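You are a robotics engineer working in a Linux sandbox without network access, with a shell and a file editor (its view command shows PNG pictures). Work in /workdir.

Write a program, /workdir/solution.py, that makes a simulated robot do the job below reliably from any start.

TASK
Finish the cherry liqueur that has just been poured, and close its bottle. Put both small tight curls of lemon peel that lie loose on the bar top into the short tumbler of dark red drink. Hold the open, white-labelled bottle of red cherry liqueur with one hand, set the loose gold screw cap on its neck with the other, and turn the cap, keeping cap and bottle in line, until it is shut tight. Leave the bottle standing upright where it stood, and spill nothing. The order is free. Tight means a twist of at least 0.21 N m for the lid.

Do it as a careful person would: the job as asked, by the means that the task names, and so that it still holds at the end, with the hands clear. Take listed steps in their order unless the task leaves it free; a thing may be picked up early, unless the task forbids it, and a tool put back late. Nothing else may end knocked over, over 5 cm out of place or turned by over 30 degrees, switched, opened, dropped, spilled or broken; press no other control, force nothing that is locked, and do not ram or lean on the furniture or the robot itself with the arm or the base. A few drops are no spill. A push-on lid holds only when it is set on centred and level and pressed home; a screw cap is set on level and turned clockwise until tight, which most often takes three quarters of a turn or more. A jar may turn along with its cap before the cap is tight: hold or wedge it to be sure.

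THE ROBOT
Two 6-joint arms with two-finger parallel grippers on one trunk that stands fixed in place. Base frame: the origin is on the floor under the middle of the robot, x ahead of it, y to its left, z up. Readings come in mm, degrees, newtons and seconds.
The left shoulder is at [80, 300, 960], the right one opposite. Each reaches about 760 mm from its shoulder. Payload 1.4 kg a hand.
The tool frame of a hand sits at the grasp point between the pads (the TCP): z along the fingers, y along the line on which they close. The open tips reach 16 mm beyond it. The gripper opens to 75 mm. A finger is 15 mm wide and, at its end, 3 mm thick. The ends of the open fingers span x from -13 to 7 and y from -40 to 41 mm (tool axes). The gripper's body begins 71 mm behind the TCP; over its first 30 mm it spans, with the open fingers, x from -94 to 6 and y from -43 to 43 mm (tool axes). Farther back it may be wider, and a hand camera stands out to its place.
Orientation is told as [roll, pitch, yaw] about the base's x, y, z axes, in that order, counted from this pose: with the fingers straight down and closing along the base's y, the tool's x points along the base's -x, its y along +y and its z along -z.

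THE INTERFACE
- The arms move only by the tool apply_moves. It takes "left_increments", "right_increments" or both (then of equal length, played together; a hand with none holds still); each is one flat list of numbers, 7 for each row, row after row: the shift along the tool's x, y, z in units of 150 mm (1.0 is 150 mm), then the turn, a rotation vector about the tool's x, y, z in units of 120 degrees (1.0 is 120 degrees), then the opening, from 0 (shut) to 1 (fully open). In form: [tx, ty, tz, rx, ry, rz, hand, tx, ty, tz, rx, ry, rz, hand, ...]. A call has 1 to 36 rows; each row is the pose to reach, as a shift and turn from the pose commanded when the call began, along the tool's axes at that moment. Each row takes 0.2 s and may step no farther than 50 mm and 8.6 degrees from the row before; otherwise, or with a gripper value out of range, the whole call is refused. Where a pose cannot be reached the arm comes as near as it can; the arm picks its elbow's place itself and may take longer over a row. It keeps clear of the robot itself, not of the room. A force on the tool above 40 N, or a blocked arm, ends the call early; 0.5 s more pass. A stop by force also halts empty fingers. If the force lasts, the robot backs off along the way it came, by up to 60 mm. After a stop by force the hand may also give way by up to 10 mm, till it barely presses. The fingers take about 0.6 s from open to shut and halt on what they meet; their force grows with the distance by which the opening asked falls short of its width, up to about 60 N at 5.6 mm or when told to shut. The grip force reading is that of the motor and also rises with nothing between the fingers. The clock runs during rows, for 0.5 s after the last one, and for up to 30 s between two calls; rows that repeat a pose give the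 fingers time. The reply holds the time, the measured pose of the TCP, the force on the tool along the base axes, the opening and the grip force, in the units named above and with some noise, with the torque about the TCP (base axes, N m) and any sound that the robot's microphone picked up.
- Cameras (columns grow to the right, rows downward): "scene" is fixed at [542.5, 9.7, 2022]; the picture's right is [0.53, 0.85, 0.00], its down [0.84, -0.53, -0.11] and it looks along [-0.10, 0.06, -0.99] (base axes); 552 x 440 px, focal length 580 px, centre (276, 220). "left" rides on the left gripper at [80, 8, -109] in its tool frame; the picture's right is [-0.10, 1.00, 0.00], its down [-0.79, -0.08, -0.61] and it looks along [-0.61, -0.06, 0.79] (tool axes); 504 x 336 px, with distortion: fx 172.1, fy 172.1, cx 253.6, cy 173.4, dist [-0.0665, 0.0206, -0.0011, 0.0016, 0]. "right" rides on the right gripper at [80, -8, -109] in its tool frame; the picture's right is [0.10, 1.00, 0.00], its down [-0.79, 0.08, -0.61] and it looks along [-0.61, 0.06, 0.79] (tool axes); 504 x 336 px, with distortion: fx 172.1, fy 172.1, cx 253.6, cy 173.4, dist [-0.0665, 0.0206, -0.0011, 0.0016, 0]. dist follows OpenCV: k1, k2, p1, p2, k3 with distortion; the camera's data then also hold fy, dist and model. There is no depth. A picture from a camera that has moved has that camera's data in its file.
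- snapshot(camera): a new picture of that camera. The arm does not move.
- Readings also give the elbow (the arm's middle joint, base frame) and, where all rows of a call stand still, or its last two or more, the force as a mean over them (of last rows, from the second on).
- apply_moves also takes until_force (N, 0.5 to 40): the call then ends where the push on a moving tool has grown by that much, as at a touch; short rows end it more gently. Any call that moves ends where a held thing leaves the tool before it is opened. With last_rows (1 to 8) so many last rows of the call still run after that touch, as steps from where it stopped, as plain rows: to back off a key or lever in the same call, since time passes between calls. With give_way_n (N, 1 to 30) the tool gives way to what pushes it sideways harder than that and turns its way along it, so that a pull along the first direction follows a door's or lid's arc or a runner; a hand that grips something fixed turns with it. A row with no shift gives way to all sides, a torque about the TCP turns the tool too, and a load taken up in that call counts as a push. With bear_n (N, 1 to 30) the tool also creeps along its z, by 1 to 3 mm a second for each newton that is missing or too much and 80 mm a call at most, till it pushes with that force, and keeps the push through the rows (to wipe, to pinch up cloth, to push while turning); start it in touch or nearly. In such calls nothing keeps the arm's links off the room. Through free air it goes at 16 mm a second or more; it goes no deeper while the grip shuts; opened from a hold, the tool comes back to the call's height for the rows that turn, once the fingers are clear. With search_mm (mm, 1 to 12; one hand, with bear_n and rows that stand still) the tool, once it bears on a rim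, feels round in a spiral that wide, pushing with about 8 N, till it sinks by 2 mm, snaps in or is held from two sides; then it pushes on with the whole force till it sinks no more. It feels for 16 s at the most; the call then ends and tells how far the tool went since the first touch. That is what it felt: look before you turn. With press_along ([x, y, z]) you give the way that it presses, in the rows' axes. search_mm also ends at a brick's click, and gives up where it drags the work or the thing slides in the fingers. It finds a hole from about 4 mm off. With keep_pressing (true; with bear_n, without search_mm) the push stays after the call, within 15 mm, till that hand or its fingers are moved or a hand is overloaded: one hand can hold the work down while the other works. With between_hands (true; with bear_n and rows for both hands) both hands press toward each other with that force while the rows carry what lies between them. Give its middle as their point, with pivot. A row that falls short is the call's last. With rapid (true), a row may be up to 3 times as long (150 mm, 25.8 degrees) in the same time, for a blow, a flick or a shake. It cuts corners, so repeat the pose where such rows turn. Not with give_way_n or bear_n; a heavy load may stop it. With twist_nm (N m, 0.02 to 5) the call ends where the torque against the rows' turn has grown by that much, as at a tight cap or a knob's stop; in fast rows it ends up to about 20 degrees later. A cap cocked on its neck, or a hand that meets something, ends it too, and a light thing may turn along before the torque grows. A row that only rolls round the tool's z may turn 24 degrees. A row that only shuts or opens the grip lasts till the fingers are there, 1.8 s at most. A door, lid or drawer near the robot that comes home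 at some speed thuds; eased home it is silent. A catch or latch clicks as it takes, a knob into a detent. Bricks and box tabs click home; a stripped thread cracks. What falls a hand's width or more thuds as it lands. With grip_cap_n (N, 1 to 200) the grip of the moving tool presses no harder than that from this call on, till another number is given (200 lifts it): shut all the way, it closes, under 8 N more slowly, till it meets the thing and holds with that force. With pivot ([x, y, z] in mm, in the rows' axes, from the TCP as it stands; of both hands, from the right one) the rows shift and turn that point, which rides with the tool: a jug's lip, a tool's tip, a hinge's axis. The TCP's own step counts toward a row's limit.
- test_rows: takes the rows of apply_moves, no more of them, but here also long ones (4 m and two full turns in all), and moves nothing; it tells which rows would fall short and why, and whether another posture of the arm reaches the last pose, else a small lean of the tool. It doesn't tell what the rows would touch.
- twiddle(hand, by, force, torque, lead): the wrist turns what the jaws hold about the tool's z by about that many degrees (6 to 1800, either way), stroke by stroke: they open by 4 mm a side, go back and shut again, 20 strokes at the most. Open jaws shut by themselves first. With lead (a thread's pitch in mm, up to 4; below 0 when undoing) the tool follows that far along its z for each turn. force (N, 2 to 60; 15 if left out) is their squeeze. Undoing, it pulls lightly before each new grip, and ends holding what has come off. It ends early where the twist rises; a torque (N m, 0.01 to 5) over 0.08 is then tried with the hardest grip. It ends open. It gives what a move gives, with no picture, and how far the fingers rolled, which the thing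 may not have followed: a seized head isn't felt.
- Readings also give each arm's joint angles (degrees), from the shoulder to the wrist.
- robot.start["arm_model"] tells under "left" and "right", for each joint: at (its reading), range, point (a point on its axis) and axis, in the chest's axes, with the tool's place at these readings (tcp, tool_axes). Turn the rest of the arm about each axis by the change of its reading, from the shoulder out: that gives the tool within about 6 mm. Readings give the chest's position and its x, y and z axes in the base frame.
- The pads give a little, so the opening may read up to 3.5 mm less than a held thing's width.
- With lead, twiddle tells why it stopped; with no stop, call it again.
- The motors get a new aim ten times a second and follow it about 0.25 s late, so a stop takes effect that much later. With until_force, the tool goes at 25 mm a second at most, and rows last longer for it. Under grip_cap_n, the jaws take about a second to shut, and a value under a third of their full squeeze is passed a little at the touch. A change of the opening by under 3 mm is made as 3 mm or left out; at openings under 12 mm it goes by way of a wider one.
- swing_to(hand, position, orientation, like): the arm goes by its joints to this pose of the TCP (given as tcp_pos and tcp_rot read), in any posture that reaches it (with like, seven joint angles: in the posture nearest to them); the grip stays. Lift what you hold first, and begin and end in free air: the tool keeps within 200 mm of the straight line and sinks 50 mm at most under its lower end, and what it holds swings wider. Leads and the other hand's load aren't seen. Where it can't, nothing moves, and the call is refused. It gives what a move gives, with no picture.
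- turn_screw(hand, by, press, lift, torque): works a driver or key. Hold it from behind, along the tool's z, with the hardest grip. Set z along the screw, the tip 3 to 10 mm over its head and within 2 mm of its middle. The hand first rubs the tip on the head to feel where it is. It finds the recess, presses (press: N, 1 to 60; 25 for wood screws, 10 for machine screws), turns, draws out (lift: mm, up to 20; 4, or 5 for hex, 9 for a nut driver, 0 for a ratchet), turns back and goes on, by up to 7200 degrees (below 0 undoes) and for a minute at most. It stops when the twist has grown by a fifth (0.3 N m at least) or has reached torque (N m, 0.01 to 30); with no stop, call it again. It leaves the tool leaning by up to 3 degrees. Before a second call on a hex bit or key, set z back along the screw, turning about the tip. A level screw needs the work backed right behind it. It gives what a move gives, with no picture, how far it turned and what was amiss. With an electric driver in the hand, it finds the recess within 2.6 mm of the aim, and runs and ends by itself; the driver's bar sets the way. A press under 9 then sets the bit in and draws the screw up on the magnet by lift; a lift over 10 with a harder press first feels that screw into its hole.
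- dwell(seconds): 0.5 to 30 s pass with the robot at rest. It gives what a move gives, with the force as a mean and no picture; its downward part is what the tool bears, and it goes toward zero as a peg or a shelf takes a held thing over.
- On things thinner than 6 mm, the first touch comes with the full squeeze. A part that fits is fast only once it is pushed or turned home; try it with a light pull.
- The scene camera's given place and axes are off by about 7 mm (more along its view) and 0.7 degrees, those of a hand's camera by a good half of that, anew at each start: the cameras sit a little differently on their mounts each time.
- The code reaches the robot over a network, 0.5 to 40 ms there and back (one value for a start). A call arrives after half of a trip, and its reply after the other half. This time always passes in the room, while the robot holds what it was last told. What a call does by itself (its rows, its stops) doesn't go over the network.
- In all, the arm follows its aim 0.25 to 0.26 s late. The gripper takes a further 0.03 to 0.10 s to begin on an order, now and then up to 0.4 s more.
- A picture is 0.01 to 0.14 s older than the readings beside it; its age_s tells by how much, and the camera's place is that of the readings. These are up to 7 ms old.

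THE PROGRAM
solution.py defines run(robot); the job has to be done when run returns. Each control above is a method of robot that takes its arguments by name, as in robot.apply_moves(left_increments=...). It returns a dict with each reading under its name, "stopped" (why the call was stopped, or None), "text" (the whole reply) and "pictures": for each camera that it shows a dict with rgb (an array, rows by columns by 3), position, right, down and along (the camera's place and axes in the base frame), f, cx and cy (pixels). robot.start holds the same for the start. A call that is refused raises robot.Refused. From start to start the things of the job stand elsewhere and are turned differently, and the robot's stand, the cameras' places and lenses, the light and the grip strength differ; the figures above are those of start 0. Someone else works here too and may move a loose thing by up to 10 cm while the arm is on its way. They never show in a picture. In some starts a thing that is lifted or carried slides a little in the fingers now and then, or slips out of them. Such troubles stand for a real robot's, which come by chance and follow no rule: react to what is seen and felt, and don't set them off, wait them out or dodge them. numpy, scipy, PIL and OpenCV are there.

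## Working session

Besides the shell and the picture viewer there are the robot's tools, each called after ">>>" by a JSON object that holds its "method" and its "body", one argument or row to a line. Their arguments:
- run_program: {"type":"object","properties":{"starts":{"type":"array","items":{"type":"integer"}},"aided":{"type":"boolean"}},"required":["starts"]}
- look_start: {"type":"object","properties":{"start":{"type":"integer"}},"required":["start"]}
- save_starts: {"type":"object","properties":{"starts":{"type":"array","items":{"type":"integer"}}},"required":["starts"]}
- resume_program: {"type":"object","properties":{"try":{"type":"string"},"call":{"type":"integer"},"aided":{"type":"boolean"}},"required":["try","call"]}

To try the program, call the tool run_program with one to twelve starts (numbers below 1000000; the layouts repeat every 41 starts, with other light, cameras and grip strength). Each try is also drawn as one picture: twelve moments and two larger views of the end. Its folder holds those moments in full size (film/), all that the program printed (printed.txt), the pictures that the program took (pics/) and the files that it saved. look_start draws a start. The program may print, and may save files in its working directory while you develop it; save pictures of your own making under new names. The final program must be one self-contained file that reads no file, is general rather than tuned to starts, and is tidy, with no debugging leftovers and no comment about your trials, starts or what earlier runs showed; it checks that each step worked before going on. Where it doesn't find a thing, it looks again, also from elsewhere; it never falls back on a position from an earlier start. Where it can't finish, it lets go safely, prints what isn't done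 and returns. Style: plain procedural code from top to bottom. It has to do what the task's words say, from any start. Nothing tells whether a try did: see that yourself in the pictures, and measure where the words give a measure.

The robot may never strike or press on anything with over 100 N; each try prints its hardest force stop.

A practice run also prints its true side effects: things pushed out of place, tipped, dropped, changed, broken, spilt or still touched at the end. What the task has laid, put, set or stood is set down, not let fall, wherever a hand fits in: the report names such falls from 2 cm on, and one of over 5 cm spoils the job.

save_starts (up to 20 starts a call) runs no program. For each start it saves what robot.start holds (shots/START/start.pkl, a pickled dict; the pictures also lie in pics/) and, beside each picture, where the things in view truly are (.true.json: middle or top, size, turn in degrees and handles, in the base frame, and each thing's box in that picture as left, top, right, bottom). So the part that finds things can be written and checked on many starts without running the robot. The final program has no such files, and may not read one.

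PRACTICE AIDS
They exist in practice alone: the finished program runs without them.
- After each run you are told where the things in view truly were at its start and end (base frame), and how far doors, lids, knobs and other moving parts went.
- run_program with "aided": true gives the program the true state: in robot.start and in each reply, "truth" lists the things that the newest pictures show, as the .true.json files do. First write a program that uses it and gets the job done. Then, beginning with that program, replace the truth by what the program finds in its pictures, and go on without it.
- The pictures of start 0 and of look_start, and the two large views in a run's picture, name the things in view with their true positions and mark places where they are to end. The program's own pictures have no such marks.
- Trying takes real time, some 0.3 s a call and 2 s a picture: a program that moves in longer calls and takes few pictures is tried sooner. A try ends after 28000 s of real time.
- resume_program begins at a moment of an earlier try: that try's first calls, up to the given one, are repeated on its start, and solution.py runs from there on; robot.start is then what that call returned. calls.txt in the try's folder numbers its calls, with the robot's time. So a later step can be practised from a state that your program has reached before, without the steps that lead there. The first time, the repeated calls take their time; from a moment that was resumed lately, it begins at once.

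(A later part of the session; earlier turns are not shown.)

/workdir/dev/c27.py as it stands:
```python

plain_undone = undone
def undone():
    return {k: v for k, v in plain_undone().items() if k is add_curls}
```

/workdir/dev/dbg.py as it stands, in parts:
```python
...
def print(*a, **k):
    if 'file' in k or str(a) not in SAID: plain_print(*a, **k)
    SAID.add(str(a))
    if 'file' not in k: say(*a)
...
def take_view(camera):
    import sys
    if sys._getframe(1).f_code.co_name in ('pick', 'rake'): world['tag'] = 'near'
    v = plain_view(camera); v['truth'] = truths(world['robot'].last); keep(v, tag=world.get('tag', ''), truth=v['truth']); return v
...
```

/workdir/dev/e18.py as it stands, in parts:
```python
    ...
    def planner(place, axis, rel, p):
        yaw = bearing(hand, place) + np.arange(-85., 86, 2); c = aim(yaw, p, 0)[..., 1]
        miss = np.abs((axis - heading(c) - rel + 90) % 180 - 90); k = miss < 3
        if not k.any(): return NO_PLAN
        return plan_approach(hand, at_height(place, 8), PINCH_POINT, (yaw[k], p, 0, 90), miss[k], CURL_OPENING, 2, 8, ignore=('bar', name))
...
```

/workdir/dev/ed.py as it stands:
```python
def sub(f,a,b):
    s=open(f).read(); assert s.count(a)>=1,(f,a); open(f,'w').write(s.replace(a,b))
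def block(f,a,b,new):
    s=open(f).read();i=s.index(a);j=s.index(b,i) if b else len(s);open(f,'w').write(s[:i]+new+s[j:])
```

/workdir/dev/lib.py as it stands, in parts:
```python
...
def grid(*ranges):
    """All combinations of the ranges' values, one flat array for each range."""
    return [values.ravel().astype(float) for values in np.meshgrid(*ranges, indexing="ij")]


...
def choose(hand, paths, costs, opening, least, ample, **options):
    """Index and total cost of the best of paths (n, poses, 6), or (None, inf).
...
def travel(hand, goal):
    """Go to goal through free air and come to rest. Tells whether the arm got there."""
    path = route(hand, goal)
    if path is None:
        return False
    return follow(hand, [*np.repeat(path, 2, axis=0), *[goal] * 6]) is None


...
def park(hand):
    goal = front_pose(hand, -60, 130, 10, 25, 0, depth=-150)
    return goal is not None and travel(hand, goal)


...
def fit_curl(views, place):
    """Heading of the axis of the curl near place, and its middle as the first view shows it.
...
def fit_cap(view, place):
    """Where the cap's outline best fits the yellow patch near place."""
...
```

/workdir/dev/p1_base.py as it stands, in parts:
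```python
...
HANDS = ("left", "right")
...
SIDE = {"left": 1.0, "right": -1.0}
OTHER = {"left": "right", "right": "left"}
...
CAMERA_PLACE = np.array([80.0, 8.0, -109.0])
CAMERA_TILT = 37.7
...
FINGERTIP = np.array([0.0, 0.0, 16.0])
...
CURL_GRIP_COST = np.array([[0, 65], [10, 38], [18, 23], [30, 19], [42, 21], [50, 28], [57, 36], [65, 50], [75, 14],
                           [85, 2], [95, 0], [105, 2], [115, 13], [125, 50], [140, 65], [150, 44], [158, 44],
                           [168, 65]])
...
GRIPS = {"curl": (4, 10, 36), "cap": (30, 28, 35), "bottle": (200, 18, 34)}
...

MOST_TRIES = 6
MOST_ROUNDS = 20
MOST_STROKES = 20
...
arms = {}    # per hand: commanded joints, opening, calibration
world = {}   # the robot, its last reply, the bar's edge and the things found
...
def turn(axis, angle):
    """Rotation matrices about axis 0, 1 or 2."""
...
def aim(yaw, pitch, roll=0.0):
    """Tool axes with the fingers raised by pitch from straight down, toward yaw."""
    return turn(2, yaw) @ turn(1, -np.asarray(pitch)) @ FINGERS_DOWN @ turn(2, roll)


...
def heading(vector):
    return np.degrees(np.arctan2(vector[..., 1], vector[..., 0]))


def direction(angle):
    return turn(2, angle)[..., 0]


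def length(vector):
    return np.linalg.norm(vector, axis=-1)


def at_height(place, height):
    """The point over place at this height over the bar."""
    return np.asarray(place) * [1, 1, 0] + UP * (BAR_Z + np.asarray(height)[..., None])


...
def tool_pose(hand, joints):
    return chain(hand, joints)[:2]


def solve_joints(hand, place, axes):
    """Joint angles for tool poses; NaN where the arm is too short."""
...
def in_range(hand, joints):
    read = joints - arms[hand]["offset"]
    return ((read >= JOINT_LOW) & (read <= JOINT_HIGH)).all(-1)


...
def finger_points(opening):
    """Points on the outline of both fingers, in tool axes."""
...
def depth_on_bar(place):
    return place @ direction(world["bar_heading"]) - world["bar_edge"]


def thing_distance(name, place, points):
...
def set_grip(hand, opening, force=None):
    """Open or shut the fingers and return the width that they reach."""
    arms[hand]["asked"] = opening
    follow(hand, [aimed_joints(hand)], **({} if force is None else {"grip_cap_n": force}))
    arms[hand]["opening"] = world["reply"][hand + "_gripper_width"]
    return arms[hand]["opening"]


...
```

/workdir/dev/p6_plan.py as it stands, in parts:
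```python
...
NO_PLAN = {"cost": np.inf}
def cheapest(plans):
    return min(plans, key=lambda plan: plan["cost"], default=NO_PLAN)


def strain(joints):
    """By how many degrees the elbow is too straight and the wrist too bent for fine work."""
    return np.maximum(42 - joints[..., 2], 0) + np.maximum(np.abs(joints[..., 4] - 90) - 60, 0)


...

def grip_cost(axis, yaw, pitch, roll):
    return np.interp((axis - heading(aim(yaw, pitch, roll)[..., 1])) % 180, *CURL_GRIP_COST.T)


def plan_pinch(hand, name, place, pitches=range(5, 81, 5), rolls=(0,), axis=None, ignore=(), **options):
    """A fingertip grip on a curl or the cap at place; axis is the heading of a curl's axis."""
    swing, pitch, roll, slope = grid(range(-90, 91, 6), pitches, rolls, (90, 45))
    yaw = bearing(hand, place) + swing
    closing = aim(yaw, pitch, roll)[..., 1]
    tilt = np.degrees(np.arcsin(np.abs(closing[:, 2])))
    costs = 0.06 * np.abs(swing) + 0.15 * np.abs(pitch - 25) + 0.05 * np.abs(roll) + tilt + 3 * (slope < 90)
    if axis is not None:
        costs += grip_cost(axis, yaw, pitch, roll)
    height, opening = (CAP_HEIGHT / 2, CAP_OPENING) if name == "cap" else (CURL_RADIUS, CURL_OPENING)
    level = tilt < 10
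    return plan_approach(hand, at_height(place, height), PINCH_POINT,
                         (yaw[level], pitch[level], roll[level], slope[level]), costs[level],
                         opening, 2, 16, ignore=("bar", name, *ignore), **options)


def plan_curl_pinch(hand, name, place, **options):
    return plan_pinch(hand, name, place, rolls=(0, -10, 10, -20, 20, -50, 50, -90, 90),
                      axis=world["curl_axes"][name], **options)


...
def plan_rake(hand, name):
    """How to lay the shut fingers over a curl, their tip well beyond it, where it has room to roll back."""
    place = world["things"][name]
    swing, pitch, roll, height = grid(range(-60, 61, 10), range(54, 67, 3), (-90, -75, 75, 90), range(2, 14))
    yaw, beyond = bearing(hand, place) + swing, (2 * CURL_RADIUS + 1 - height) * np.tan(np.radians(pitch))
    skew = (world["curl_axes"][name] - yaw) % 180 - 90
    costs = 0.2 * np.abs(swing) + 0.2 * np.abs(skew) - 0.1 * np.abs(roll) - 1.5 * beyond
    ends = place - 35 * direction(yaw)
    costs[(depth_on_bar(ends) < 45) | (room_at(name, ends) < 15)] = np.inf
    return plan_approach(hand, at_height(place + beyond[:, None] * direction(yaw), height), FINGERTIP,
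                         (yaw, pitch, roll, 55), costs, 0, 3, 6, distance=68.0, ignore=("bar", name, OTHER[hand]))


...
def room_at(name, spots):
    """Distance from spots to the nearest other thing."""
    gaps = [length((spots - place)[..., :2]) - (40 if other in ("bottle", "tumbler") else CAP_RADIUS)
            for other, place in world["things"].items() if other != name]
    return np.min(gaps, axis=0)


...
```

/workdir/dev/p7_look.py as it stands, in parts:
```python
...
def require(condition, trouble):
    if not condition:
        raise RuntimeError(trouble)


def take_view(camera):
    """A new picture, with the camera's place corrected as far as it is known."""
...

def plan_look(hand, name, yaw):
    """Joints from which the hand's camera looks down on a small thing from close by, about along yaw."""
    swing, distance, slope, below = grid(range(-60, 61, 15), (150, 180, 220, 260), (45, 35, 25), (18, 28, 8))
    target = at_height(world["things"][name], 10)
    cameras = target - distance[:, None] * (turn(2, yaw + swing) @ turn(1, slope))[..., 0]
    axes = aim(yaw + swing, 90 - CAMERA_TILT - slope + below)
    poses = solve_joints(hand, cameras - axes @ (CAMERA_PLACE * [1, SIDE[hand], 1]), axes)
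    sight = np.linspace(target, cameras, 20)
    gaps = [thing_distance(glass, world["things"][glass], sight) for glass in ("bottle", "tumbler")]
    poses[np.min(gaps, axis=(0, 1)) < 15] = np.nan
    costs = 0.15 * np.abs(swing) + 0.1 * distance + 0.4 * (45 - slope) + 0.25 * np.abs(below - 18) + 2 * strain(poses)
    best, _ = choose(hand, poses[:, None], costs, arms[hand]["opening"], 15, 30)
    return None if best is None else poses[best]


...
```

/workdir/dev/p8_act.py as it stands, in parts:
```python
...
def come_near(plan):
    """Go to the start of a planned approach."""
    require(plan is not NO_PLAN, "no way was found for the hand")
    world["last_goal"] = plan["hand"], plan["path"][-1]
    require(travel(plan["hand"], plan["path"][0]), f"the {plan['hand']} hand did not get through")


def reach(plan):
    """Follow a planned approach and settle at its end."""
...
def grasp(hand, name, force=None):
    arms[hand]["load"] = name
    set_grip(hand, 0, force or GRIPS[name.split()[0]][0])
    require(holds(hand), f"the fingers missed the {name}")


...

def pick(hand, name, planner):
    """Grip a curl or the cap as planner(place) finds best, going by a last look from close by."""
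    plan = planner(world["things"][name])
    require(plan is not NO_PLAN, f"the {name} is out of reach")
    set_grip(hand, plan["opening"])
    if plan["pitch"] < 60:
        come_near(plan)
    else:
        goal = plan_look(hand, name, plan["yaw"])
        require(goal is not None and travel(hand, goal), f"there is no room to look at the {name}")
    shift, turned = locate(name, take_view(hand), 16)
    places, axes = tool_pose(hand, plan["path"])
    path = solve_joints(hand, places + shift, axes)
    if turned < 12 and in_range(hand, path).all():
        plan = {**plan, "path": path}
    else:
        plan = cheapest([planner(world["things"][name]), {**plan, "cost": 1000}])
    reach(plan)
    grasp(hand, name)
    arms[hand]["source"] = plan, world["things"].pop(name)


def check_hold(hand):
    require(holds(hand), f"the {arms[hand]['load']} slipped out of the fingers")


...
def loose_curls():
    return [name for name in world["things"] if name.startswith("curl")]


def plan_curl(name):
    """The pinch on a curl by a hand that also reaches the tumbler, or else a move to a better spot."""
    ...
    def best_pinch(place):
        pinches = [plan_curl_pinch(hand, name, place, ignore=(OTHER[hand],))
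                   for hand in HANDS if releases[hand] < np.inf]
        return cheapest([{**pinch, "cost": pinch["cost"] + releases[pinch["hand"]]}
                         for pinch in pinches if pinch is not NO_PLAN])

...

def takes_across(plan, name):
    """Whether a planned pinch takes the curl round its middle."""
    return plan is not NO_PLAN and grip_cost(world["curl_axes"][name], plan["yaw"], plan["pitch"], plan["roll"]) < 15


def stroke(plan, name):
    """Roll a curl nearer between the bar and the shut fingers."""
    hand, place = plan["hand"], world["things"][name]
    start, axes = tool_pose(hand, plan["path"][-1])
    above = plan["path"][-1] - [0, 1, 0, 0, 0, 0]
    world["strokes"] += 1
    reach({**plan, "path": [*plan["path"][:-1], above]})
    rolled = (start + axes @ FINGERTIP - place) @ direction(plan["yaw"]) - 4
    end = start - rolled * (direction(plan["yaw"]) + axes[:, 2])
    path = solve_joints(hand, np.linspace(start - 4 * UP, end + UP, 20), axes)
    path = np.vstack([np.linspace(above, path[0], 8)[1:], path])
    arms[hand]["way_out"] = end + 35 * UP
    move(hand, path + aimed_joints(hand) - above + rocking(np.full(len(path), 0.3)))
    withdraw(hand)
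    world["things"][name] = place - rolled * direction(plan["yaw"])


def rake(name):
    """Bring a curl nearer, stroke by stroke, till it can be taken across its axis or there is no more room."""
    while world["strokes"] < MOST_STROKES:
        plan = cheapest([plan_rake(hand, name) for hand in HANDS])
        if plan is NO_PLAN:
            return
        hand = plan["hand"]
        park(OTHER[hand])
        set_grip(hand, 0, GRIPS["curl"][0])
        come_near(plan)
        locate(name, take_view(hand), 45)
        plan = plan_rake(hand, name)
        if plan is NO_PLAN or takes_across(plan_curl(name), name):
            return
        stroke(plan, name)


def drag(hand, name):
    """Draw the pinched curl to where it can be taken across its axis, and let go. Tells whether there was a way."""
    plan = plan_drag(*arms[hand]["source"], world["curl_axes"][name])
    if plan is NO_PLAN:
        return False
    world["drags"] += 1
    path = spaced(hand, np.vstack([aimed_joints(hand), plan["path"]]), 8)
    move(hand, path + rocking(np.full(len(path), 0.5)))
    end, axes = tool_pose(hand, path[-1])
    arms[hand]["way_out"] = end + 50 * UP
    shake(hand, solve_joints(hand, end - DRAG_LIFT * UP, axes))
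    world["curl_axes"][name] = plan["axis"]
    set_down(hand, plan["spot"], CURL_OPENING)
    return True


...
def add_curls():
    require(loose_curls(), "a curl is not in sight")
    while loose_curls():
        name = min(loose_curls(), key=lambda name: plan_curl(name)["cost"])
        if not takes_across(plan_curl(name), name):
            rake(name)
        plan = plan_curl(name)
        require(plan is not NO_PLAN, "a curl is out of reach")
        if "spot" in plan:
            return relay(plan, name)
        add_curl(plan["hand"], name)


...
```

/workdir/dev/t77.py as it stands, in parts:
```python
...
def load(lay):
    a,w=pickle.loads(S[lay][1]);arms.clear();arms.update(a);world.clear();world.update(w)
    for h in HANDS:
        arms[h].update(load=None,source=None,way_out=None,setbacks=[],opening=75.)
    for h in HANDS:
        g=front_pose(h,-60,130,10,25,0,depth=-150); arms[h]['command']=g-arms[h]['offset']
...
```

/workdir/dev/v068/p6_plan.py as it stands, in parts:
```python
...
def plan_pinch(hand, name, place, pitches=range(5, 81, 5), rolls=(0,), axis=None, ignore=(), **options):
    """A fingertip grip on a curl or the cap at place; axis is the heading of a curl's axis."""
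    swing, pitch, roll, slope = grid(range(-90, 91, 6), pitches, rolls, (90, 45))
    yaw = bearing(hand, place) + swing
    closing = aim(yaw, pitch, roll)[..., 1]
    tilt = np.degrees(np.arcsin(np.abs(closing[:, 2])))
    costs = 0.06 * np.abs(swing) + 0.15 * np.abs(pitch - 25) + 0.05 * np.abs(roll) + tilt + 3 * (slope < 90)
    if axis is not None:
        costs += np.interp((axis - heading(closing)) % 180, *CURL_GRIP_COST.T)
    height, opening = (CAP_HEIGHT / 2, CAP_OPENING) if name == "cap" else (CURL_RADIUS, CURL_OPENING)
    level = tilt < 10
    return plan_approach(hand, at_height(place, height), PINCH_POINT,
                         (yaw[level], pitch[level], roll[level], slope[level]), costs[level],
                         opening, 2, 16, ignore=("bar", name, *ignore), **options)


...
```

```bash
cd /workdir/dev; python3 - <<'EOF'
from ed import *
block('p7_look.py','def plan_look(',None,'''def has_view(hand, joints, name):
    """Whether the hand's camera looks down on a small thing past the fingers, the bottle and the tumbler."""
    place, axes = tool_pose(hand, joints)
    camera, target = CAMERA_PLACE * [1, SIDE[hand], 1], at_height(world["things"][name], 10)
    sight = np.linspace(target, place + axes @ camera, 20)
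    gaps = [thing_distance(glass, world["things"][glass], sight) for glass in ("bottle", "tumbler")]
    rays = (sight[0] - sight[-1]) / length(sight[0] - sight[-1])[..., None]
    fingers = finger_points(arms[hand]["opening"]) - camera
    nearest = np.einsum("...i,...ij,kj->...k", rays, axes, fingers / length(fingers)[:, None]).max(-1)
    return (np.min(gaps, axis=(0, 1)) > 12) & (nearest < np.cos(np.radians(8))) & (rays[..., 2] < -0.24)


def plan_look(hand, name, yaw):
    """Joints from which the hand's camera sees a small thing from close by, about along yaw; None if there are none."""
    swing, distance, slope, below = grid(range(-60, 61, 15), (150, 180, 220, 260), (45, 35, 25), (18, 28, 8))
    cameras = at_height(world["things"][name], 10) - distance[:, None] * (turn(2, yaw + swing) @ turn(1, slope))[..., 0]
    axes = aim(yaw + swing, 90 - CAMERA_TILT - slope + below)
    poses = solve_joints(hand, cameras - axes @ (CAMERA_PLACE * [1, SIDE[hand], 1]), axes)
    poses[~has_view(hand, poses, name)] = np.nan
    costs = 0.15 * np.abs(swing) + 0.1 * distance + 0.4 * (45 - slope) + 0.25 * np.abs(below - 18) + 2 * strain(poses)
    best, _ = choose(hand, poses[:, None], costs, arms[hand]["opening"], 15, 30)
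    return None if best is None else poses[best]


def locate(name, view):
    """Note where the view shows a curl or the cap. Returns how far it has shifted and turned."""
    noted, turned = world["things"][name], 0.0
    if name == "cap":
        place = fit_cap(view, noted)
    else:
        axis, place = fit_curl([view], noted)
        turned = abs((axis - world["curl_axes"][name] + 90) % 180 - 90)
        world["curl_axes"][name] = axis
    require(length(place - noted) < 40, f"the {name} is no longer where it was")
    world["things"][name] = place
    return place - noted, turned
''')
block('p8_act.py','def pick(','def check_hold(','''def look_closely(plan, name):
    """Locate a curl or the cap from the start of a planned approach or, if that gives no good view, from nearby."""
    hand = plan["hand"]
    goal = None if has_view(hand, plan["path"][0], name) else plan_look(hand, name, plan["yaw"])
    if goal is None or not travel(hand, goal):
        come_near(plan)
    return locate(name, take_view(hand))


def pick(hand, name, planner):
    """Grip a curl or the cap as planner(place) finds best, once a close look agrees with the plan."""
    for _ in range(3):
        plan = planner(world["things"][name])
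        require(plan is not NO_PLAN, f"the {name} is out of reach")
        set_grip(hand, plan["opening"])
        shift, turned = look_closely(plan, name)
        if length(shift) < 12 and turned < 15:
            break
    require(length(shift) < 12, f"the {name} is seen in a new place at each look")
    places, axes = tool_pose(hand, plan["path"])
    path = solve_joints(hand, places + shift, axes)
    if in_range(hand, path).all():
        plan = {**plan, "path": path}
    else:
        plan = cheapest([planner(world["things"][name]), {**plan, "cost": 1000}])
    reach(plan)
    grasp(hand, name)
    arms[hand]["source"] = plan, world["things"].pop(name)


''')
block('p8_act.py','def takes_across(','def stroke(','''def is_handy(name):
    """Whether a curl lies so that a hand can pinch it surely."""
    plan = cheapest([plan_curl_pinch(hand, name, world["things"][name], ignore=(OTHER[hand],)) for hand in HANDS])
    return plan is not NO_PLAN and plan["cost"] + strain(plan["path"][-1]) < 30


''')
block('p8_act.py','def rake(','def drag(','''def rake(name):
    """Bring a curl nearer, stroke by stroke, till it is handy or there is no more room."""
    while world["strokes"] < MOST_STROKES:
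        plan = cheapest([plan_rake(hand, name) for hand in HANDS])
        if plan is NO_PLAN:
            return
        hand = plan["hand"]
        park(OTHER[hand])
        set_grip(hand, 0, GRIPS["curl"][0])
        look_closely(plan, name)
        plan = plan_rake(hand, name)
        if plan is NO_PLAN or is_handy(name):
            return
        stroke(plan, name)


''')
sub('p8_act.py','if not takes_across(plan_curl(name), name):','if not is_handy(name):')
sub('p6_plan.py','''def grip_cost(axis, yaw, pitch, roll):
    return np.interp((axis - heading(aim(yaw, pitch, roll)[..., 1])) % 180, *CURL_GRIP_COST.T)


''','')
sub('p6_plan.py','''        costs += grip_cost(axis, yaw, pitch, roll)
''','''        costs += np.interp((axis - heading(closing)) % 180, *CURL_GRIP_COST.T)
''')
sub('p6_plan.py','(room_at(name, ends) < 15)','(room_at(name, ends) < min(30, room_at(name, place)))')
sub('dbg.py',"in ('pick', 'rake')","== 'look_closely'")
sub('p1_base.py','MOST_TRIES = 6\nMOST_ROUNDS = 20','MOST_TRIES = 8\nMOST_ROUNDS = 24')
EOF
sh mk.sh; python3 lint.py; cat > t82.py <<'EOF'
from t77 import *
for lay in sorted(S):
    load(lay)
    for name in loose_curls():
        p=plan_curl(name); pl=world['things'][name]
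        if p is not NO_PLAN:
            arms[p['hand']]['opening']=50
            if not has_view(p['hand'],p['path'][0],name): print(lay,name,'no view; look',plan_look(p['hand'],name,p['yaw']))
        if is_handy(name): continue
        s='%d %s %s ax %d '%(lay,name,pl[:2].round(),world['curl_axes'][name])
        for k in range(8):
            r=cheapest([plan_rake(h,name) for h in HANDS])
            if r is NO_PLAN: s+=' norake'; break
            arms[r['hand']]['opening']=0
            start,axes=tool_pose(r['hand'],r['path'][-1]); place=world['things'][name]
            rolled=(start+axes@FINGERTIP-place)@direction(r['yaw'])-4
            s+=' |%s%d skew %d view %d'%(r['hand'][0],rolled,(world['curl_axes'][name]-r['yaw'])%180-90,has_view(r['hand'],r['path'][0],name))
            world['things'][name]=place-rolled*direction(r['yaw'])
            if is_handy(name): s+=' HANDY depth %.0f'%depth_on_bar(world['things'][name]); break
        print(s,flush=True); world['things'][name]=pl
    name='cap'
    for pitch in (25,35,45):
        p=plan_pinch('left','cap',world['things']['cap'],[pitch]); arms['left']['opening']=54
        if p is not NO_PLAN and not has_view('left',p['path'][0],'cap'): print(lay,'cap pitch',pitch,'no view')
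EOF
python3 t82.py
```

```text
unused function run
undefined set()
long [] lines 1828
4 curl 1 no view; look [ 14.6  41.5  46.3  74.8  58.8 -58.7]
6 curl 1 [608.  62.] ax 125  |r23 skew -17 view 1 HANDY depth 112
11 curl 2 no view; look [43.  45.  47.  33.1 97.3  5.1]
13 curl 1 [ 707. -269.] ax 75  |r25 skew -7 view 1 |r25 skew -7 view 1 |r25 skew -8 view 1 HANDY depth 107
19 curl 2 [ 787. -208.] ax 120  |r16 skew -7 view 1 |r23 skew -6 view 1 |r25 skew 24 view 1 |r25 skew 14 view 1 |r25 skew 4 view 1 HANDY depth 158
22 curl 2 [575. -54.] ax 175  |r25 skew 59 view 0 HANDY depth 74
29 curl 1 [586.   0.] ax 70  |l25 skew 49 view 1 HANDY depth 149
30 curl 2 [498. 158.] ax 20  |l15 skew -10 view 1 |l19 skew -22 view 1 HANDY depth 96
32 curl 1 no view; look [ 7.2 34.  60.7 50.2 94.3  6.1]
38 curl 1 [ 689. -225.] ax 130  |r25 skew 3 view 1 HANDY depth 190
```

```bash
cd /workdir/dev; python3 - <<'EOF'
from ed import *
block('p8_act.py','def is_handy(','def stroke(','''def is_handy(name):
    """Whether a curl lies so that one hand can take it surely and bring it to the tumbler."""
    return plan_curl(name).get("risk", np.inf) < 30


''')
sub('p8_act.py','''        return cheapest([{**pinch, "cost": pinch["cost"] + releases[pinch["hand"]]}
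''','''        return cheapest([{**pinch, "cost": pinch["cost"] + releases[pinch["hand"]],
                          "risk": pinch["cost"] + strain(pinch["path"][-1])}
''')
EOF
sh mk.sh; python3 t82.py; sh mk.sh dbg.py c27.py
```

```text
4 curl 1 no view; look [ 14.6  41.5  46.3  74.8  58.8 -58.7]
6 curl 1 [608.  62.] ax 125  |r23 skew -17 view 1 |r21 skew -17 view 1 HANDY depth 99
11 curl 2 no view; look [43.  45.  47.  33.1 97.3  5.1]
11 curl 2 [581. 140.] ax 65  |l25 skew -8 view 1 HANDY depth 81
13 curl 1 [ 707. -269.] ax 75  |r25 skew -7 view 1 |r25 skew -7 view 1 |r25 skew -8 view 1 HANDY depth 107
19 curl 2 [ 787. -208.] ax 120  |r16 skew -7 view 1 |r23 skew -6 view 1 |r25 skew 24 view 1 |r25 skew 14 view 1 |r25 skew 4 view 1 HANDY depth 158
22 curl 2 [575. -54.] ax 175  |r25 skew 59 view 0 HANDY depth 74
29 curl 1 [586.   0.] ax 70  |l25 skew 49 view 1 HANDY depth 149
30 curl 2 [498. 158.] ax 20  |l15 skew -10 view 1 |l19 skew -22 view 1 HANDY depth 96
32 curl 1 no view; look [ 7.2 34.  60.7 50.2 94.3  6.1]
38 curl 1 [ 689. -225.] ax 130  |r25 skew 3 view 1 HANDY depth 190
```

>>> {"method": "run_program", "body": {
  "starts": [498,503,505,511,514,521,522,530,496,524,552,563],
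  "aided": true
}}

```text
start 498: the program ran to its end; ended at 412 s after 180 calls; force stops 0; side effects: none; picture: runs/072_start498/film.png
truly, at the start (base frame, mm): lemon twist middle [660.0, -199.0, 928.0], turned 117.0 degrees; tumbler middle [527.0, -108.0, 966.0], turned -19.0 degrees; lemon twist middle [603.0, 60.0, 928.0], turned -57.0 degrees; liqueur bottle middle [533.0, 129.0, 1046.0], turned 54.0 degrees; lid middle [600.0, 300.0, 931.0], turned 90.0 degrees; middle bar drawer middle [653.0, -150.0, 771.0], slid to 0.0 (shut 0.0, open 320.0); left bar drawer middle [653.0, 540.0, 771.0], slid to 0.0 (shut 0.0, open 320.0); lemon juice bottle middle [820.0, -356.0, 1014.0], turned 100.0 degrees; lemon juice bottle stopper middle [821.0, -320.0, 1029.0], turned to -157.3 degrees (shut 0.0, open 180.0)
truly, at the end (base frame, mm): tumbler middle [521.0, -109.0, 966.0], turned -18.0 degrees; liqueur bottle middle [533.0, 129.0, 1046.0], turned 54.0 degrees; lid middle [600.0, 300.0, 931.0], turned 90.0 degrees
truly, parts that move: middle bar drawer slides from 0 (shut) to 320 (open) mm: 0 at the start, 0 to 0 on the way, 0 at the end; left bar drawer slides from 0 (shut) to 320 (open) mm: 0 at the start, 0 to 0 on the way, 0 at the end; lemon juice bottle stopper turns from 0 (shut) to 180 (open) degrees: -157.3 at the start, -157.3 to -157.3 on the way, -157.3 at the end; lemon juice bottle bail turns from 0 (shut) to 170 (open) degrees: 168.1 at the start, 168.1 to 168.1 on the way, 168.1 at the end; lemon juice bottle lever turns from 0 (shut) to 135 (open) degrees: 24.3 at the start, 24.3 to 24.3 on the way, 24.3 at the end; honey syrup bottle lever turns from 0 (shut) to 135 (open) degrees: 25 at the start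, 25 to 25 on the way, 25 at the end; honey syrup bottle bail turns from 0 (shut) to 170 (open) degrees: 160.2 at the start, 160.2 to 160.2 on the way, 160.2 at the end; honey syrup bottle stopper turns from 0 (shut) to 180 (open) degrees: -63.8 at the start, -63.8 to -63.8 on the way, -63.8 at the end
Done.

start 503: the program ran to its end; ended at 287 s after 136 calls; force stops 0; side effects: none; picture: runs/072_start503/film.png
truly, at the start (base frame, mm): lemon twist middle [642.0, -239.0, 928.0], turned 3.0 degrees; tumbler middle [747.0, -104.0, 966.0], turned 75.0 degrees; lemon twist middle [583.0, 139.0, 928.0], turned -112.0 degrees; liqueur bottle middle [742.0, 233.0, 1046.0], turned 33.0 degrees; lid middle [600.0, 300.0, 931.0], turned 90.0 degrees; middle bar drawer middle [653.0, -150.0, 771.0], slid to 0.0 (shut 0.0, open 320.0); left bar drawer middle [653.0, 540.0, 771.0], slid to 0.0 (shut 0.0, open 320.0); lemon juice bottle middle [820.0, -356.0, 1014.0], turned 100.0 degrees; lemon juice bottle stopper middle [821.0, -320.0, 1029.0], turned to -157.3 degrees (shut 0.0, open 180.0)
truly, at the end (base frame, mm): tumbler middle [747.0, -104.0, 966.0], turned 75.0 degrees; liqueur bottle middle [742.0, 233.0, 1046.0], turned 33.0 degrees; lid middle [600.0, 300.0, 931.0], turned 90.0 degrees
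truly, parts that move: middle bar drawer slides from 0 (shut) to 320 (open) mm: 0 at the start, 0 to 0 on the way, 0 at the end; left bar drawer slides from 0 (shut) to 320 (open) mm: 0 at the start, 0 to 0 on the way, 0 at the end; lemon juice bottle stopper turns from 0 (shut) to 180 (open) degrees: -157.3 at the start, -157.3 to -157.3 on the way, -157.3 at the end; lemon juice bottle lever turns from 0 (shut) to 135 (open) degrees: 24.3 at the start, 24.3 to 24.3 on the way, 24.3 at the end; lemon juice bottle bail turns from 0 (shut) to 170 (open) degrees: 168.1 at the start, 168.1 to 168.1 on the way, 168.1 at the end; honey syrup bottle lever turns from 0 (shut) to 135 (open) degrees: 25 at the start, 25 to 25 on the way, 25 at the end; honey syrup bottle bail turns from 0 (shut) to 170 (open) degrees: 160.2 at the start, 160.2 to 160.2 on the way, 160.2 at the end
Done.

start 505: the program ran to its end; ended at 294 s after 148 calls; force stops 0; side effects: none; picture: runs/072_start505/film.png
truly, at the start (base frame, mm): lemon twist middle [709.0, -269.0, 928.0], turned 73.0 degrees; tumbler middle [686.0, -59.0, 966.0], turned -120.0 degrees; lemon twist middle [611.0, -156.0, 928.0], turned 64.0 degrees; liqueur bottle middle [579.0, 105.0, 1046.0], turned 66.0 degrees; lid middle [650.0, 250.0, 931.0], turned 90.0 degrees; middle bar drawer middle [703.0, -200.0, 771.0], slid to 0.0 (shut 0.0, open 320.0); left bar drawer middle [703.0, 490.0, 771.0], slid to 0.0 (shut 0.0, open 320.0)
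truly, at the end (base frame, mm): tumbler middle [686.0, -59.0, 966.0], turned -120.0 degrees; liqueur bottle middle [579.0, 105.0, 1046.0], turned 66.0 degrees; lid middle [650.0, 250.0, 931.0], turned 90.0 degrees; left bar drawer middle [703.0, 490.0, 771.0], slid to 0.0 (shut 0.0, open 320.0)
truly, parts that move: middle bar drawer slides from 0 (shut) to 320 (open) mm: 0 at the start, 0 to 0 on the way, 0 at the end; left bar drawer slides from 0 (shut) to 320 (open) mm: 0 at the start, 0 to 0 on the way, 0 at the end; lemon juice bottle stopper turns from 0 (shut) to 180 (open) degrees: -157.3 at the start, -157.3 to -157.3 on the way, -157.3 at the end; lemon juice bottle bail turns from 0 (shut) to 170 (open) degrees: 168.1 at the start, 168.1 to 168.1 on the way, 168.1 at the end; lemon juice bottle lever turns from 0 (shut) to 135 (open) degrees: 24.3 at the start, 24.3 to 24.3 on the way, 24.3 at the end; honey syrup bottle lever turns from 0 (shut) to 135 (open) degrees: 25 at the start, 25 to 25 on the way, 25 at the end; honey syrup bottle stopper turns from 0 (shut) to 180 (open) degrees: -63.8 at the start, -63.8 to -63.8 on the way, -63.8 at the end; honey syrup bottle bail turns from 0 (shut) to 170 (open) degrees: 160.2 at the start, 160.2 to 160.2 on the way, 160.2 at the end
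Done.

start 511: the program ran to its end; ended at 416 s after 193 calls; force stops 0; side effects: none; picture: runs/072_start511/film.png
truly, at the start (base frame, mm): lemon twist middle [789.0, -206.0, 928.0], turned 117.0 degrees; tumbler middle [722.0, -109.0, 966.0], turned -163.0 degrees; lemon twist middle [623.0, -186.0, 928.0], turned 25.0 degrees; liqueur bottle middle [615.0, 36.0, 1046.0], turned 105.0 degrees; lid middle [650.0, 200.0, 931.0], turned 90.0 degrees; middle bar drawer middle [703.0, -250.0, 771.0], slid to 0.0 (shut 0.0, open 320.0); left bar drawer middle [703.0, 440.0, 771.0], slid to 0.0 (shut 0.0, open 320.0)
truly, at the end (base frame, mm): lemon twist middle [701.0, -103.0, 940.0], turned -80.0 degrees; tumbler middle [722.0, -109.0, 966.0], turned -163.0 degrees; liqueur bottle middle [615.0, 36.0, 1046.0], turned 105.0 degrees; lid middle [650.0, 200.0, 931.0], turned 90.0 degrees; left bar drawer middle [703.0, 440.0, 771.0], slid to 0.0 (shut 0.0, open 320.0); middle bar drawer middle [703.0, -250.0, 771.0], slid to 0.0 (shut 0.0, open 320.0)
truly, parts that move: middle bar drawer slides from 0 (shut) to 320 (open) mm: 0 at the start, 0 to 0 on the way, 0 at the end; left bar drawer slides from 0 (shut) to 320 (open) mm: 0 at the start, 0 to 0 on the way, 0 at the end; empty swing-top bottle lever turns from 0 (shut) to 135 (open) degrees: -0 at the start, -0 to -0 on the way, -0 at the end; empty swing-top bottle stopper turns from 0 (shut) to 180 (open) degrees: 0 at the start, 0 to 0 on the way, 0 at the end; empty swing-top bottle bail turns from 0 (shut) to 170 (open) degrees: -0 at the start, -0 to -0 on the way, -0 at the end; lemon juice bottle bail turns from 0 (shut) to 170 (open) degrees: 168.1 at the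 start, 168.1 to 168.1 on the way, 168.1 at the end; lemon juice bottle stopper turns from 0 (shut) to 180 (open) degrees: -157.3 at the start, -157.3 to -157.3 on the way, -157.3 at the end; lemon juice bottle lever turns from 0 (shut) to 135 (open) degrees: 24.3 at the start, 24.3 to 24.3 on the way, 24.3 at the end
Done.

start 514: the program ran to its end; ended at 275 s after 135 calls; force stops 0; side effects: none; picture: runs/072_start514/film.png
truly, at the start (base frame, mm): lemon twist middle [598.0, -195.0, 928.0], turned 126.0 degrees; tumbler middle [593.0, -107.0, 966.0], turned 89.0 degrees; lemon twist middle [575.0, -55.0, 928.0], turned -1.0 degrees; liqueur bottle middle [706.0, 22.0, 1046.0], turned -125.0 degrees; lid middle [600.0, 250.0, 931.0], turned 90.0 degrees; middle bar drawer middle [653.0, -200.0, 771.0], slid to 0.0 (shut 0.0, open 320.0); left bar drawer middle [653.0, 490.0, 771.0], slid to 0.0 (shut 0.0, open 320.0); lemon juice bottle middle [820.0, -406.0, 1014.0], turned 100.0 degrees
truly, at the end (base frame, mm): tumbler middle [593.0, -107.0, 966.0], turned 89.0 degrees; liqueur bottle middle [706.0, 22.0, 1046.0], turned -125.0 degrees; lid middle [600.0, 250.0, 931.0], turned 90.0 degrees; left bar drawer middle [653.0, 490.0, 771.0], slid to 0.0 (shut 0.0, open 320.0)
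truly, parts that move: middle bar drawer slides from 0 (shut) to 320 (open) mm: 0 at the start, 0 to 0 on the way, 0 at the end; left bar drawer slides from 0 (shut) to 320 (open) mm: 0 at the start, 0 to 0 on the way, 0 at the end; lemon juice bottle stopper turns from 0 (shut) to 180 (open) degrees: -157.3 at the start, -157.3 to -157.3 on the way, -157.3 at the end; lemon juice bottle bail turns from 0 (shut) to 170 (open) degrees: 168.1 at the start, 168.1 to 168.1 on the way, 168.1 at the end; lemon juice bottle lever turns from 0 (shut) to 135 (open) degrees: 24.3 at the start, 24.3 to 24.3 on the way, 24.3 at the end; honey syrup bottle lever turns from 0 (shut) to 135 (open) degrees: 25 at the start, 25 to 25 on the way, 25 at the end; honey syrup bottle bail turns from 0 (shut) to 170 (open) degrees: 160.2 at the start, 160.2 to 160.2 on the way, 160.2 at the end; honey syrup bottle stopper turns from 0 (shut) to 180 (open) degrees: -63.8 at the start, -63.8 to -63.8 on the way, -63.8 at the end
Done.

start 521: the program ran to its end; ended at 293 s after 138 calls; force stops 0; side effects: none; picture: runs/072_start521/film.png
truly, at the start (base frame, mm): lemon twist middle [637.0, -277.0, 928.0], turned 110.0 degrees; tumbler middle [532.0, -172.0, 966.0], turned -80.0 degrees; lemon twist middle [585.0, 3.0, 928.0], turned 77.0 degrees; liqueur bottle middle [486.0, -1.0, 1046.0], turned 150.0 degrees; lid middle [550.0, 300.0, 931.0], turned 90.0 degrees; middle bar drawer middle [603.0, -150.0, 771.0], slid to 0.0 (shut 0.0, open 320.0); left bar drawer middle [603.0, 540.0, 771.0], slid to 0.0 (shut 0.0, open 320.0)
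truly, at the end (base frame, mm): tumbler middle [532.0, -172.0, 966.0], turned -80.0 degrees; liqueur bottle middle [486.0, -1.0, 1046.0], turned 150.0 degrees; lid middle [550.0, 300.0, 931.0], turned 90.0 degrees
truly, parts that move: middle bar drawer slides from 0 (shut) to 320 (open) mm: 0 at the start, 0 to 0 on the way, 0 at the end; left bar drawer slides from 0 (shut) to 320 (open) mm: 0 at the start, 0 to 0 on the way, 0 at the end; lemon juice bottle stopper turns from 0 (shut) to 180 (open) degrees: -157.3 at the start, -157.3 to -157.3 on the way, -157.3 at the end; lemon juice bottle bail turns from 0 (shut) to 170 (open) degrees: 168.1 at the start, 168.1 to 168.1 on the way, 168.1 at the end; lemon juice bottle lever turns from 0 (shut) to 135 (open) degrees: 24.3 at the start, 24.3 to 24.3 on the way, 24.3 at the end; honey syrup bottle stopper turns from 0 (shut) to 180 (open) degrees: -63.8 at the start, -63.8 to -63.8 on the way, -63.8 at the end; honey syrup bottle bail turns from 0 (shut) to 170 (open) degrees: 160.2 at the start, 160.2 to 160.2 on the way, 160.2 at the end; honey syrup bottle lever turns from 0 (shut) to 135 (open) degrees: 25 at the start, 25 to 25 on the way, 25 at the end
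Done.

start 522: the program ran to its end; ended at 370 s after 155 calls; force stops 0; side effects: none; picture: runs/072_start522/film.png
truly, at the start (base frame, mm): lemon twist middle [612.0, -98.0, 928.0], turned -145.0 degrees; tumbler middle [500.0, -72.0, 966.0], turned -142.0 degrees; lemon twist middle [492.0, 154.0, 928.0], turned -162.0 degrees; liqueur bottle middle [428.0, 136.0, 1046.0], turned 95.0 degrees; lid middle [500.0, 250.0, 931.0], turned 90.0 degrees; middle bar drawer middle [553.0, -200.0, 771.0], slid to 0.0 (shut 0.0, open 320.0); left bar drawer middle [553.0, 490.0, 771.0], slid to 0.0 (shut 0.0, open 320.0); lemon juice bottle middle [720.0, -406.0, 1014.0], turned 100.0 degrees
truly, at the end (base frame, mm): tumbler middle [500.0, -72.0, 966.0], turned -141.0 degrees; liqueur bottle middle [428.0, 135.0, 1046.0], turned 97.0 degrees; lid middle [503.0, 249.0, 931.0], turned 87.0 degrees; left bar drawer middle [553.0, 490.0, 771.0], slid to 0.0 (shut 0.0, open 320.0)
truly, parts that move: middle bar drawer slides from 0 (shut) to 320 (open) mm: 0 at the start, 0 to 0 on the way, 0 at the end; left bar drawer slides from 0 (shut) to 320 (open) mm: 0 at the start, 0 to 0 on the way, 0 at the end; lemon juice bottle stopper turns from 0 (shut) to 180 (open) degrees: -157.3 at the start, -157.3 to -157.3 on the way, -157.3 at the end; lemon juice bottle lever turns from 0 (shut) to 135 (open) degrees: 24.3 at the start, 24.3 to 24.3 on the way, 24.3 at the end; lemon juice bottle bail turns from 0 (shut) to 170 (open) degrees: 168.1 at the start, 168.1 to 168.1 on the way, 168.1 at the end; honey syrup bottle lever turns from 0 (shut) to 135 (open) degrees: 25 at the start, 25 to 25 on the way, 25 at the end; empty swing-top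 bottle stopper turns from 0 (shut) to 180 (open) degrees: 0 at the start, 0 to 0 on the way, 0 at the end
Done.

start 530: the program ran to its end; ended at 308 s after 144 calls; force stops 0; side effects: none; picture: runs/072_start530/film.png
truly, at the start (base frame, mm): lemon twist middle [688.0, -224.0, 928.0], turned 133.0 degrees; tumbler middle [662.0, -12.0, 966.0], turned -109.0 degrees; lemon twist middle [516.0, 18.0, 928.0], turned 0.0 degrees; liqueur bottle middle [585.0, 137.0, 1046.0], turned -178.0 degrees; lid middle [600.0, 250.0, 931.0], turned 90.0 degrees; middle bar drawer middle [653.0, -200.0, 771.0], slid to 0.0 (shut 0.0, open 320.0); left bar drawer middle [653.0, 490.0, 771.0], slid to 0.0 (shut 0.0, open 320.0)
truly, at the end (base frame, mm): lemon twist middle [641.0, -2.0, 940.0], turned -100.0 degrees; tumbler middle [662.0, -12.0, 966.0], turned -109.0 degrees; liqueur bottle middle [585.0, 137.0, 1046.0], turned -178.0 degrees; lid middle [600.0, 250.0, 931.0], turned 90.0 degrees; left bar drawer middle [653.0, 490.0, 771.0], slid to 0.0 (shut 0.0, open 320.0)
truly, parts that move: middle bar drawer slides from 0 (shut) to 320 (open) mm: 0 at the start, 0 to 0 on the way, 0 at the end; left bar drawer slides from 0 (shut) to 320 (open) mm: 0 at the start, 0 to 0 on the way, 0 at the end; lemon juice bottle lever turns from 0 (shut) to 135 (open) degrees: 24.3 at the start, 24.3 to 24.3 on the way, 24.3 at the end; lemon juice bottle bail turns from 0 (shut) to 170 (open) degrees: 168.1 at the start, 168.1 to 168.1 on the way, 168.1 at the end; lemon juice bottle stopper turns from 0 (shut) to 180 (open) degrees: -157.3 at the start, -157.3 to -157.3 on the way, -157.3 at the end; honey syrup bottle stopper turns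 from 0 (shut) to 180 (open) degrees: -63.8 at the start, -63.8 to -63.8 on the way, -63.8 at the end; honey syrup bottle lever turns from 0 (shut) to 135 (open) degrees: 25 at the start, 25 to 25 on the way, 25 at the end; honey syrup bottle bail turns from 0 (shut) to 170 (open) degrees: 160.2 at the start, 160.2 to 160.2 on the way, 160.2 at the end
Done.

start 496: the program ran to its end; ended at 221 s after 111 calls; force stops 0; side effects: none; picture: runs/072_start496/film.png
truly, at the start (base frame, mm): lemon twist middle [593.0, -254.0, 928.0], turned -56.0 degrees; tumbler middle [428.0, -237.0, 966.0], turned 171.0 degrees; lemon twist middle [525.0, -149.0, 928.0], turned -46.0 degrees; liqueur bottle middle [427.0, -37.0, 1046.0], turned 87.0 degrees; lid middle [500.0, 150.0, 931.0], turned 90.0 degrees; middle bar drawer middle [553.0, -300.0, 771.0], slid to 0.0 (shut 0.0, open 320.0); left bar drawer middle [553.0, 390.0, 771.0], slid to 0.0 (shut 0.0, open 320.0)
truly, at the end (base frame, mm): tumbler middle [428.0, -237.0, 966.0], turned 171.0 degrees; liqueur bottle middle [427.0, -37.0, 1046.0], turned 87.0 degrees; lid middle [500.0, 150.0, 931.0], turned 90.0 degrees; left bar drawer middle [553.0, 390.0, 771.0], slid to 0.0 (shut 0.0, open 320.0); middle bar drawer middle [553.0, -300.0, 771.0], slid to 0.0 (shut 0.0, open 320.0)
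truly, parts that move: middle bar drawer slides from 0 (shut) to 320 (open) mm: 0 at the start, 0 to 0 on the way, 0 at the end; left bar drawer slides from 0 (shut) to 320 (open) mm: 0 at the start, 0 to 0 on the way, 0 at the end; lemon juice bottle stopper turns from 0 (shut) to 180 (open) degrees: -157.3 at the start, -157.3 to -157.3 on the way, -157.3 at the end; lemon juice bottle bail turns from 0 (shut) to 170 (open) degrees: 168.1 at the start, 168.1 to 168.1 on the way, 168.1 at the end; lemon juice bottle lever turns from 0 (shut) to 135 (open) degrees: 24.3 at the start, 24.3 to 24.3 on the way, 24.3 at the end; honey syrup bottle stopper turns from 0 (shut) to 180 (open) degrees: -63.8 at the start, -63.8 to -63.8 on the way, -63.8 at the end; honey syrup bottle lever turns from 0 (shut) to 135 (open) degrees: 25 at the start, 25 to 25 on the way, 25 at the end; honey syrup bottle bail turns from 0 (shut) to 170 (open) degrees: 160.2 at the start, 160.2 to 160.2 on the way, 160.2 at the end
Done.

start 524: the program ran to its end; ended at 217 s after 111 calls; force stops 0; side effects: none; picture: runs/072_start524/film.png
truly, at the start (base frame, mm): lemon twist middle [568.0, -251.0, 928.0], turned 95.0 degrees; tumbler middle [590.0, -65.0, 966.0], turned 119.0 degrees; lemon twist middle [513.0, 41.0, 928.0], turned -163.0 degrees; liqueur bottle middle [716.0, 78.0, 1046.0], turned -10.0 degrees; lid middle [600.0, 250.0, 931.0], turned 90.0 degrees; middle bar drawer middle [653.0, -200.0, 771.0], slid to 0.0 (shut 0.0, open 320.0); left bar drawer middle [653.0, 490.0, 771.0], slid to 0.0 (shut 0.0, open 320.0); lemon juice bottle middle [820.0, -406.0, 1014.0], turned 100.0 degrees
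truly, at the end (base frame, mm): lemon twist middle [568.0, -70.0, 942.0], turned -22.0 degrees; tumbler middle [590.0, -65.0, 966.0], turned 119.0 degrees; liqueur bottle middle [716.0, 78.0, 1046.0], turned -10.0 degrees; lid middle [600.0, 250.0, 931.0], turned 90.0 degrees; left bar drawer middle [653.0, 490.0, 771.0], slid to 0.0 (shut 0.0, open 320.0)
truly, parts that move: middle bar drawer slides from 0 (shut) to 320 (open) mm: 0 at the start, 0 to 0 on the way, 0 at the end; left bar drawer slides from 0 (shut) to 320 (open) mm: 0 at the start, 0 to 0 on the way, 0 at the end; empty swing-top bottle lever turns from 0 (shut) to 135 (open) degrees: -0 at the start, -0 to -0 on the way, -0 at the end; empty swing-top bottle stopper turns from 0 (shut) to 180 (open) degrees: 0 at the start, 0 to 0 on the way, 0 at the end; empty swing-top bottle bail turns from 0 (shut) to 170 (open) degrees: -0 at the start, -0 to -0 on the way, -0 at the end; lemon juice bottle stopper turns from 0 (shut) to 180 (open) degrees: -157.3 at the start, -157.3 to -157.3 on the way, -157.3 at the end; lemon juice bottle lever turns from 0 (shut) to 135 (open) degrees: 24.3 at the start, 24.3 to 24.3 on the way, 24.3 at the end; lemon juice bottle bail turns from 0 (shut) to 170 (open) degrees: 168.1 at the start, 168.1 to 168.1 on the way, 168.1 at the end
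Done.

start 552: the program ran to its end; ended at 488 s after 221 calls; force stops 0; side effects: none; picture: runs/072_start552/film.png
truly, at the start (base frame, mm): lemon twist middle [789.0, -207.0, 928.0], turned 117.0 degrees; tumbler middle [722.0, -109.0, 966.0], turned -163.0 degrees; lemon twist middle [623.0, -186.0, 928.0], turned 25.0 degrees; liqueur bottle middle [615.0, 36.0, 1046.0], turned 105.0 degrees; lid middle [650.0, 200.0, 931.0], turned 90.0 degrees; middle bar drawer middle [703.0, -250.0, 771.0], slid to 0.0 (shut 0.0, open 320.0); left bar drawer middle [703.0, 440.0, 771.0], slid to 0.0 (shut 0.0, open 320.0)
truly, at the end (base frame, mm): lemon twist middle [701.0, -97.0, 940.0], turned -107.0 degrees; tumbler middle [722.0, -109.0, 966.0], turned -163.0 degrees; lemon twist middle [734.0, -98.0, 940.0], turned 21.0 degrees; liqueur bottle middle [615.0, 36.0, 1046.0], turned 105.0 degrees; lid middle [650.0, 200.0, 931.0], turned 90.0 degrees; left bar drawer middle [703.0, 440.0, 771.0], slid to 0.0 (shut 0.0, open 320.0); middle bar drawer middle [703.0, -250.0, 771.0], slid to 0.0 (shut 0.0, open 320.0)
truly, parts that move: middle bar drawer slides from 0 (shut) to 320 (open) mm: 0 at the start, 0 to 0 on the way, 0 at the end; left bar drawer slides from 0 (shut) to 320 (open) mm: 0 at the start, 0 to 0 on the way, 0 at the end; empty swing-top bottle lever turns from 0 (shut) to 135 (open) degrees: -0 at the start, -0 to -0 on the way, -0 at the end; lemon juice bottle stopper turns from 0 (shut) to 180 (open) degrees: -157.3 at the start, -157.3 to -157.3 on the way, -157.3 at the end; lemon juice bottle lever turns from 0 (shut) to 135 (open) degrees: 24.3 at the start, 24.3 to 24.3 on the way, 24.3 at the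 end; lemon juice bottle bail turns from 0 (shut) to 170 (open) degrees: 168.1 at the start, 168.1 to 168.1 on the way, 168.1 at the end; honey syrup bottle stopper turns from 0 (shut) to 180 (open) degrees: -63.8 at the start, -63.8 to -63.8 on the way, -63.8 at the end; honey syrup bottle lever turns from 0 (shut) to 135 (open) degrees: 25 at the start, 25 to 25 on the way, 25 at the end
Done.

start 563: the program ran to its end; ended at 308 s after 140 calls; force stops 0; side effects: none; picture: runs/072_start563/film.png
truly, at the start (base frame, mm): lemon twist middle [612.0, -98.0, 928.0], turned -145.0 degrees; tumbler middle [500.0, -72.0, 966.0], turned -142.0 degrees; lemon twist middle [492.0, 154.0, 928.0], turned -162.0 degrees; liqueur bottle middle [428.0, 136.0, 1046.0], turned 95.0 degrees; lid middle [500.0, 250.0, 931.0], turned 90.0 degrees; middle bar drawer middle [553.0, -200.0, 771.0], slid to 0.0 (shut 0.0, open 320.0); left bar drawer middle [553.0, 490.0, 771.0], slid to 0.0 (shut 0.0, open 320.0); lemon juice bottle middle [720.0, -406.0, 1014.0], turned 100.0 degrees; lemon juice bottle stopper middle [721.0, -370.0, 1029.0], turned to -157.3 degrees (shut 0.0, open 180.0)
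truly, at the end (base frame, mm): tumbler middle [500.0, -72.0, 966.0], turned -141.0 degrees; lemon twist middle [514.0, -86.0, 940.0], turned -124.0 degrees; liqueur bottle middle [428.0, 136.0, 1046.0], turned 95.0 degrees; lid middle [500.0, 250.0, 931.0], turned 90.0 degrees; left bar drawer middle [553.0, 490.0, 771.0], slid to 0.0 (shut 0.0, open 320.0)
truly, parts that move: middle bar drawer slides from 0 (shut) to 320 (open) mm: 0 at the start, 0 to 0 on the way, 0 at the end; left bar drawer slides from 0 (shut) to 320 (open) mm: 0 at the start, 0 to 0 on the way, 0 at the end; lemon juice bottle stopper turns from 0 (shut) to 180 (open) degrees: -157.3 at the start, -157.3 to -157.3 on the way, -157.3 at the end; lemon juice bottle lever turns from 0 (shut) to 135 (open) degrees: 24.3 at the start, 24.3 to 24.3 on the way, 24.3 at the end; lemon juice bottle bail turns from 0 (shut) to 170 (open) degrees: 168.1 at the start, 168.1 to 168.1 on the way, 168.1 at the end; honey syrup bottle stopper turns from 0 (shut) to 180 (open) degrees: -63.8 at the start, -63.8 to -63.8 on the way, -63.8 at the end; honey syrup bottle lever turns from 0 (shut) to 135 (open) degrees: 25 at the start, 25 to 25 on the way, 25 at the end; empty swing-top bottle stopper turns from 0 (shut) to 180 (open) degrees: 0 at the start, 0 to 0 on the way, 0 at the end
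Done.
```

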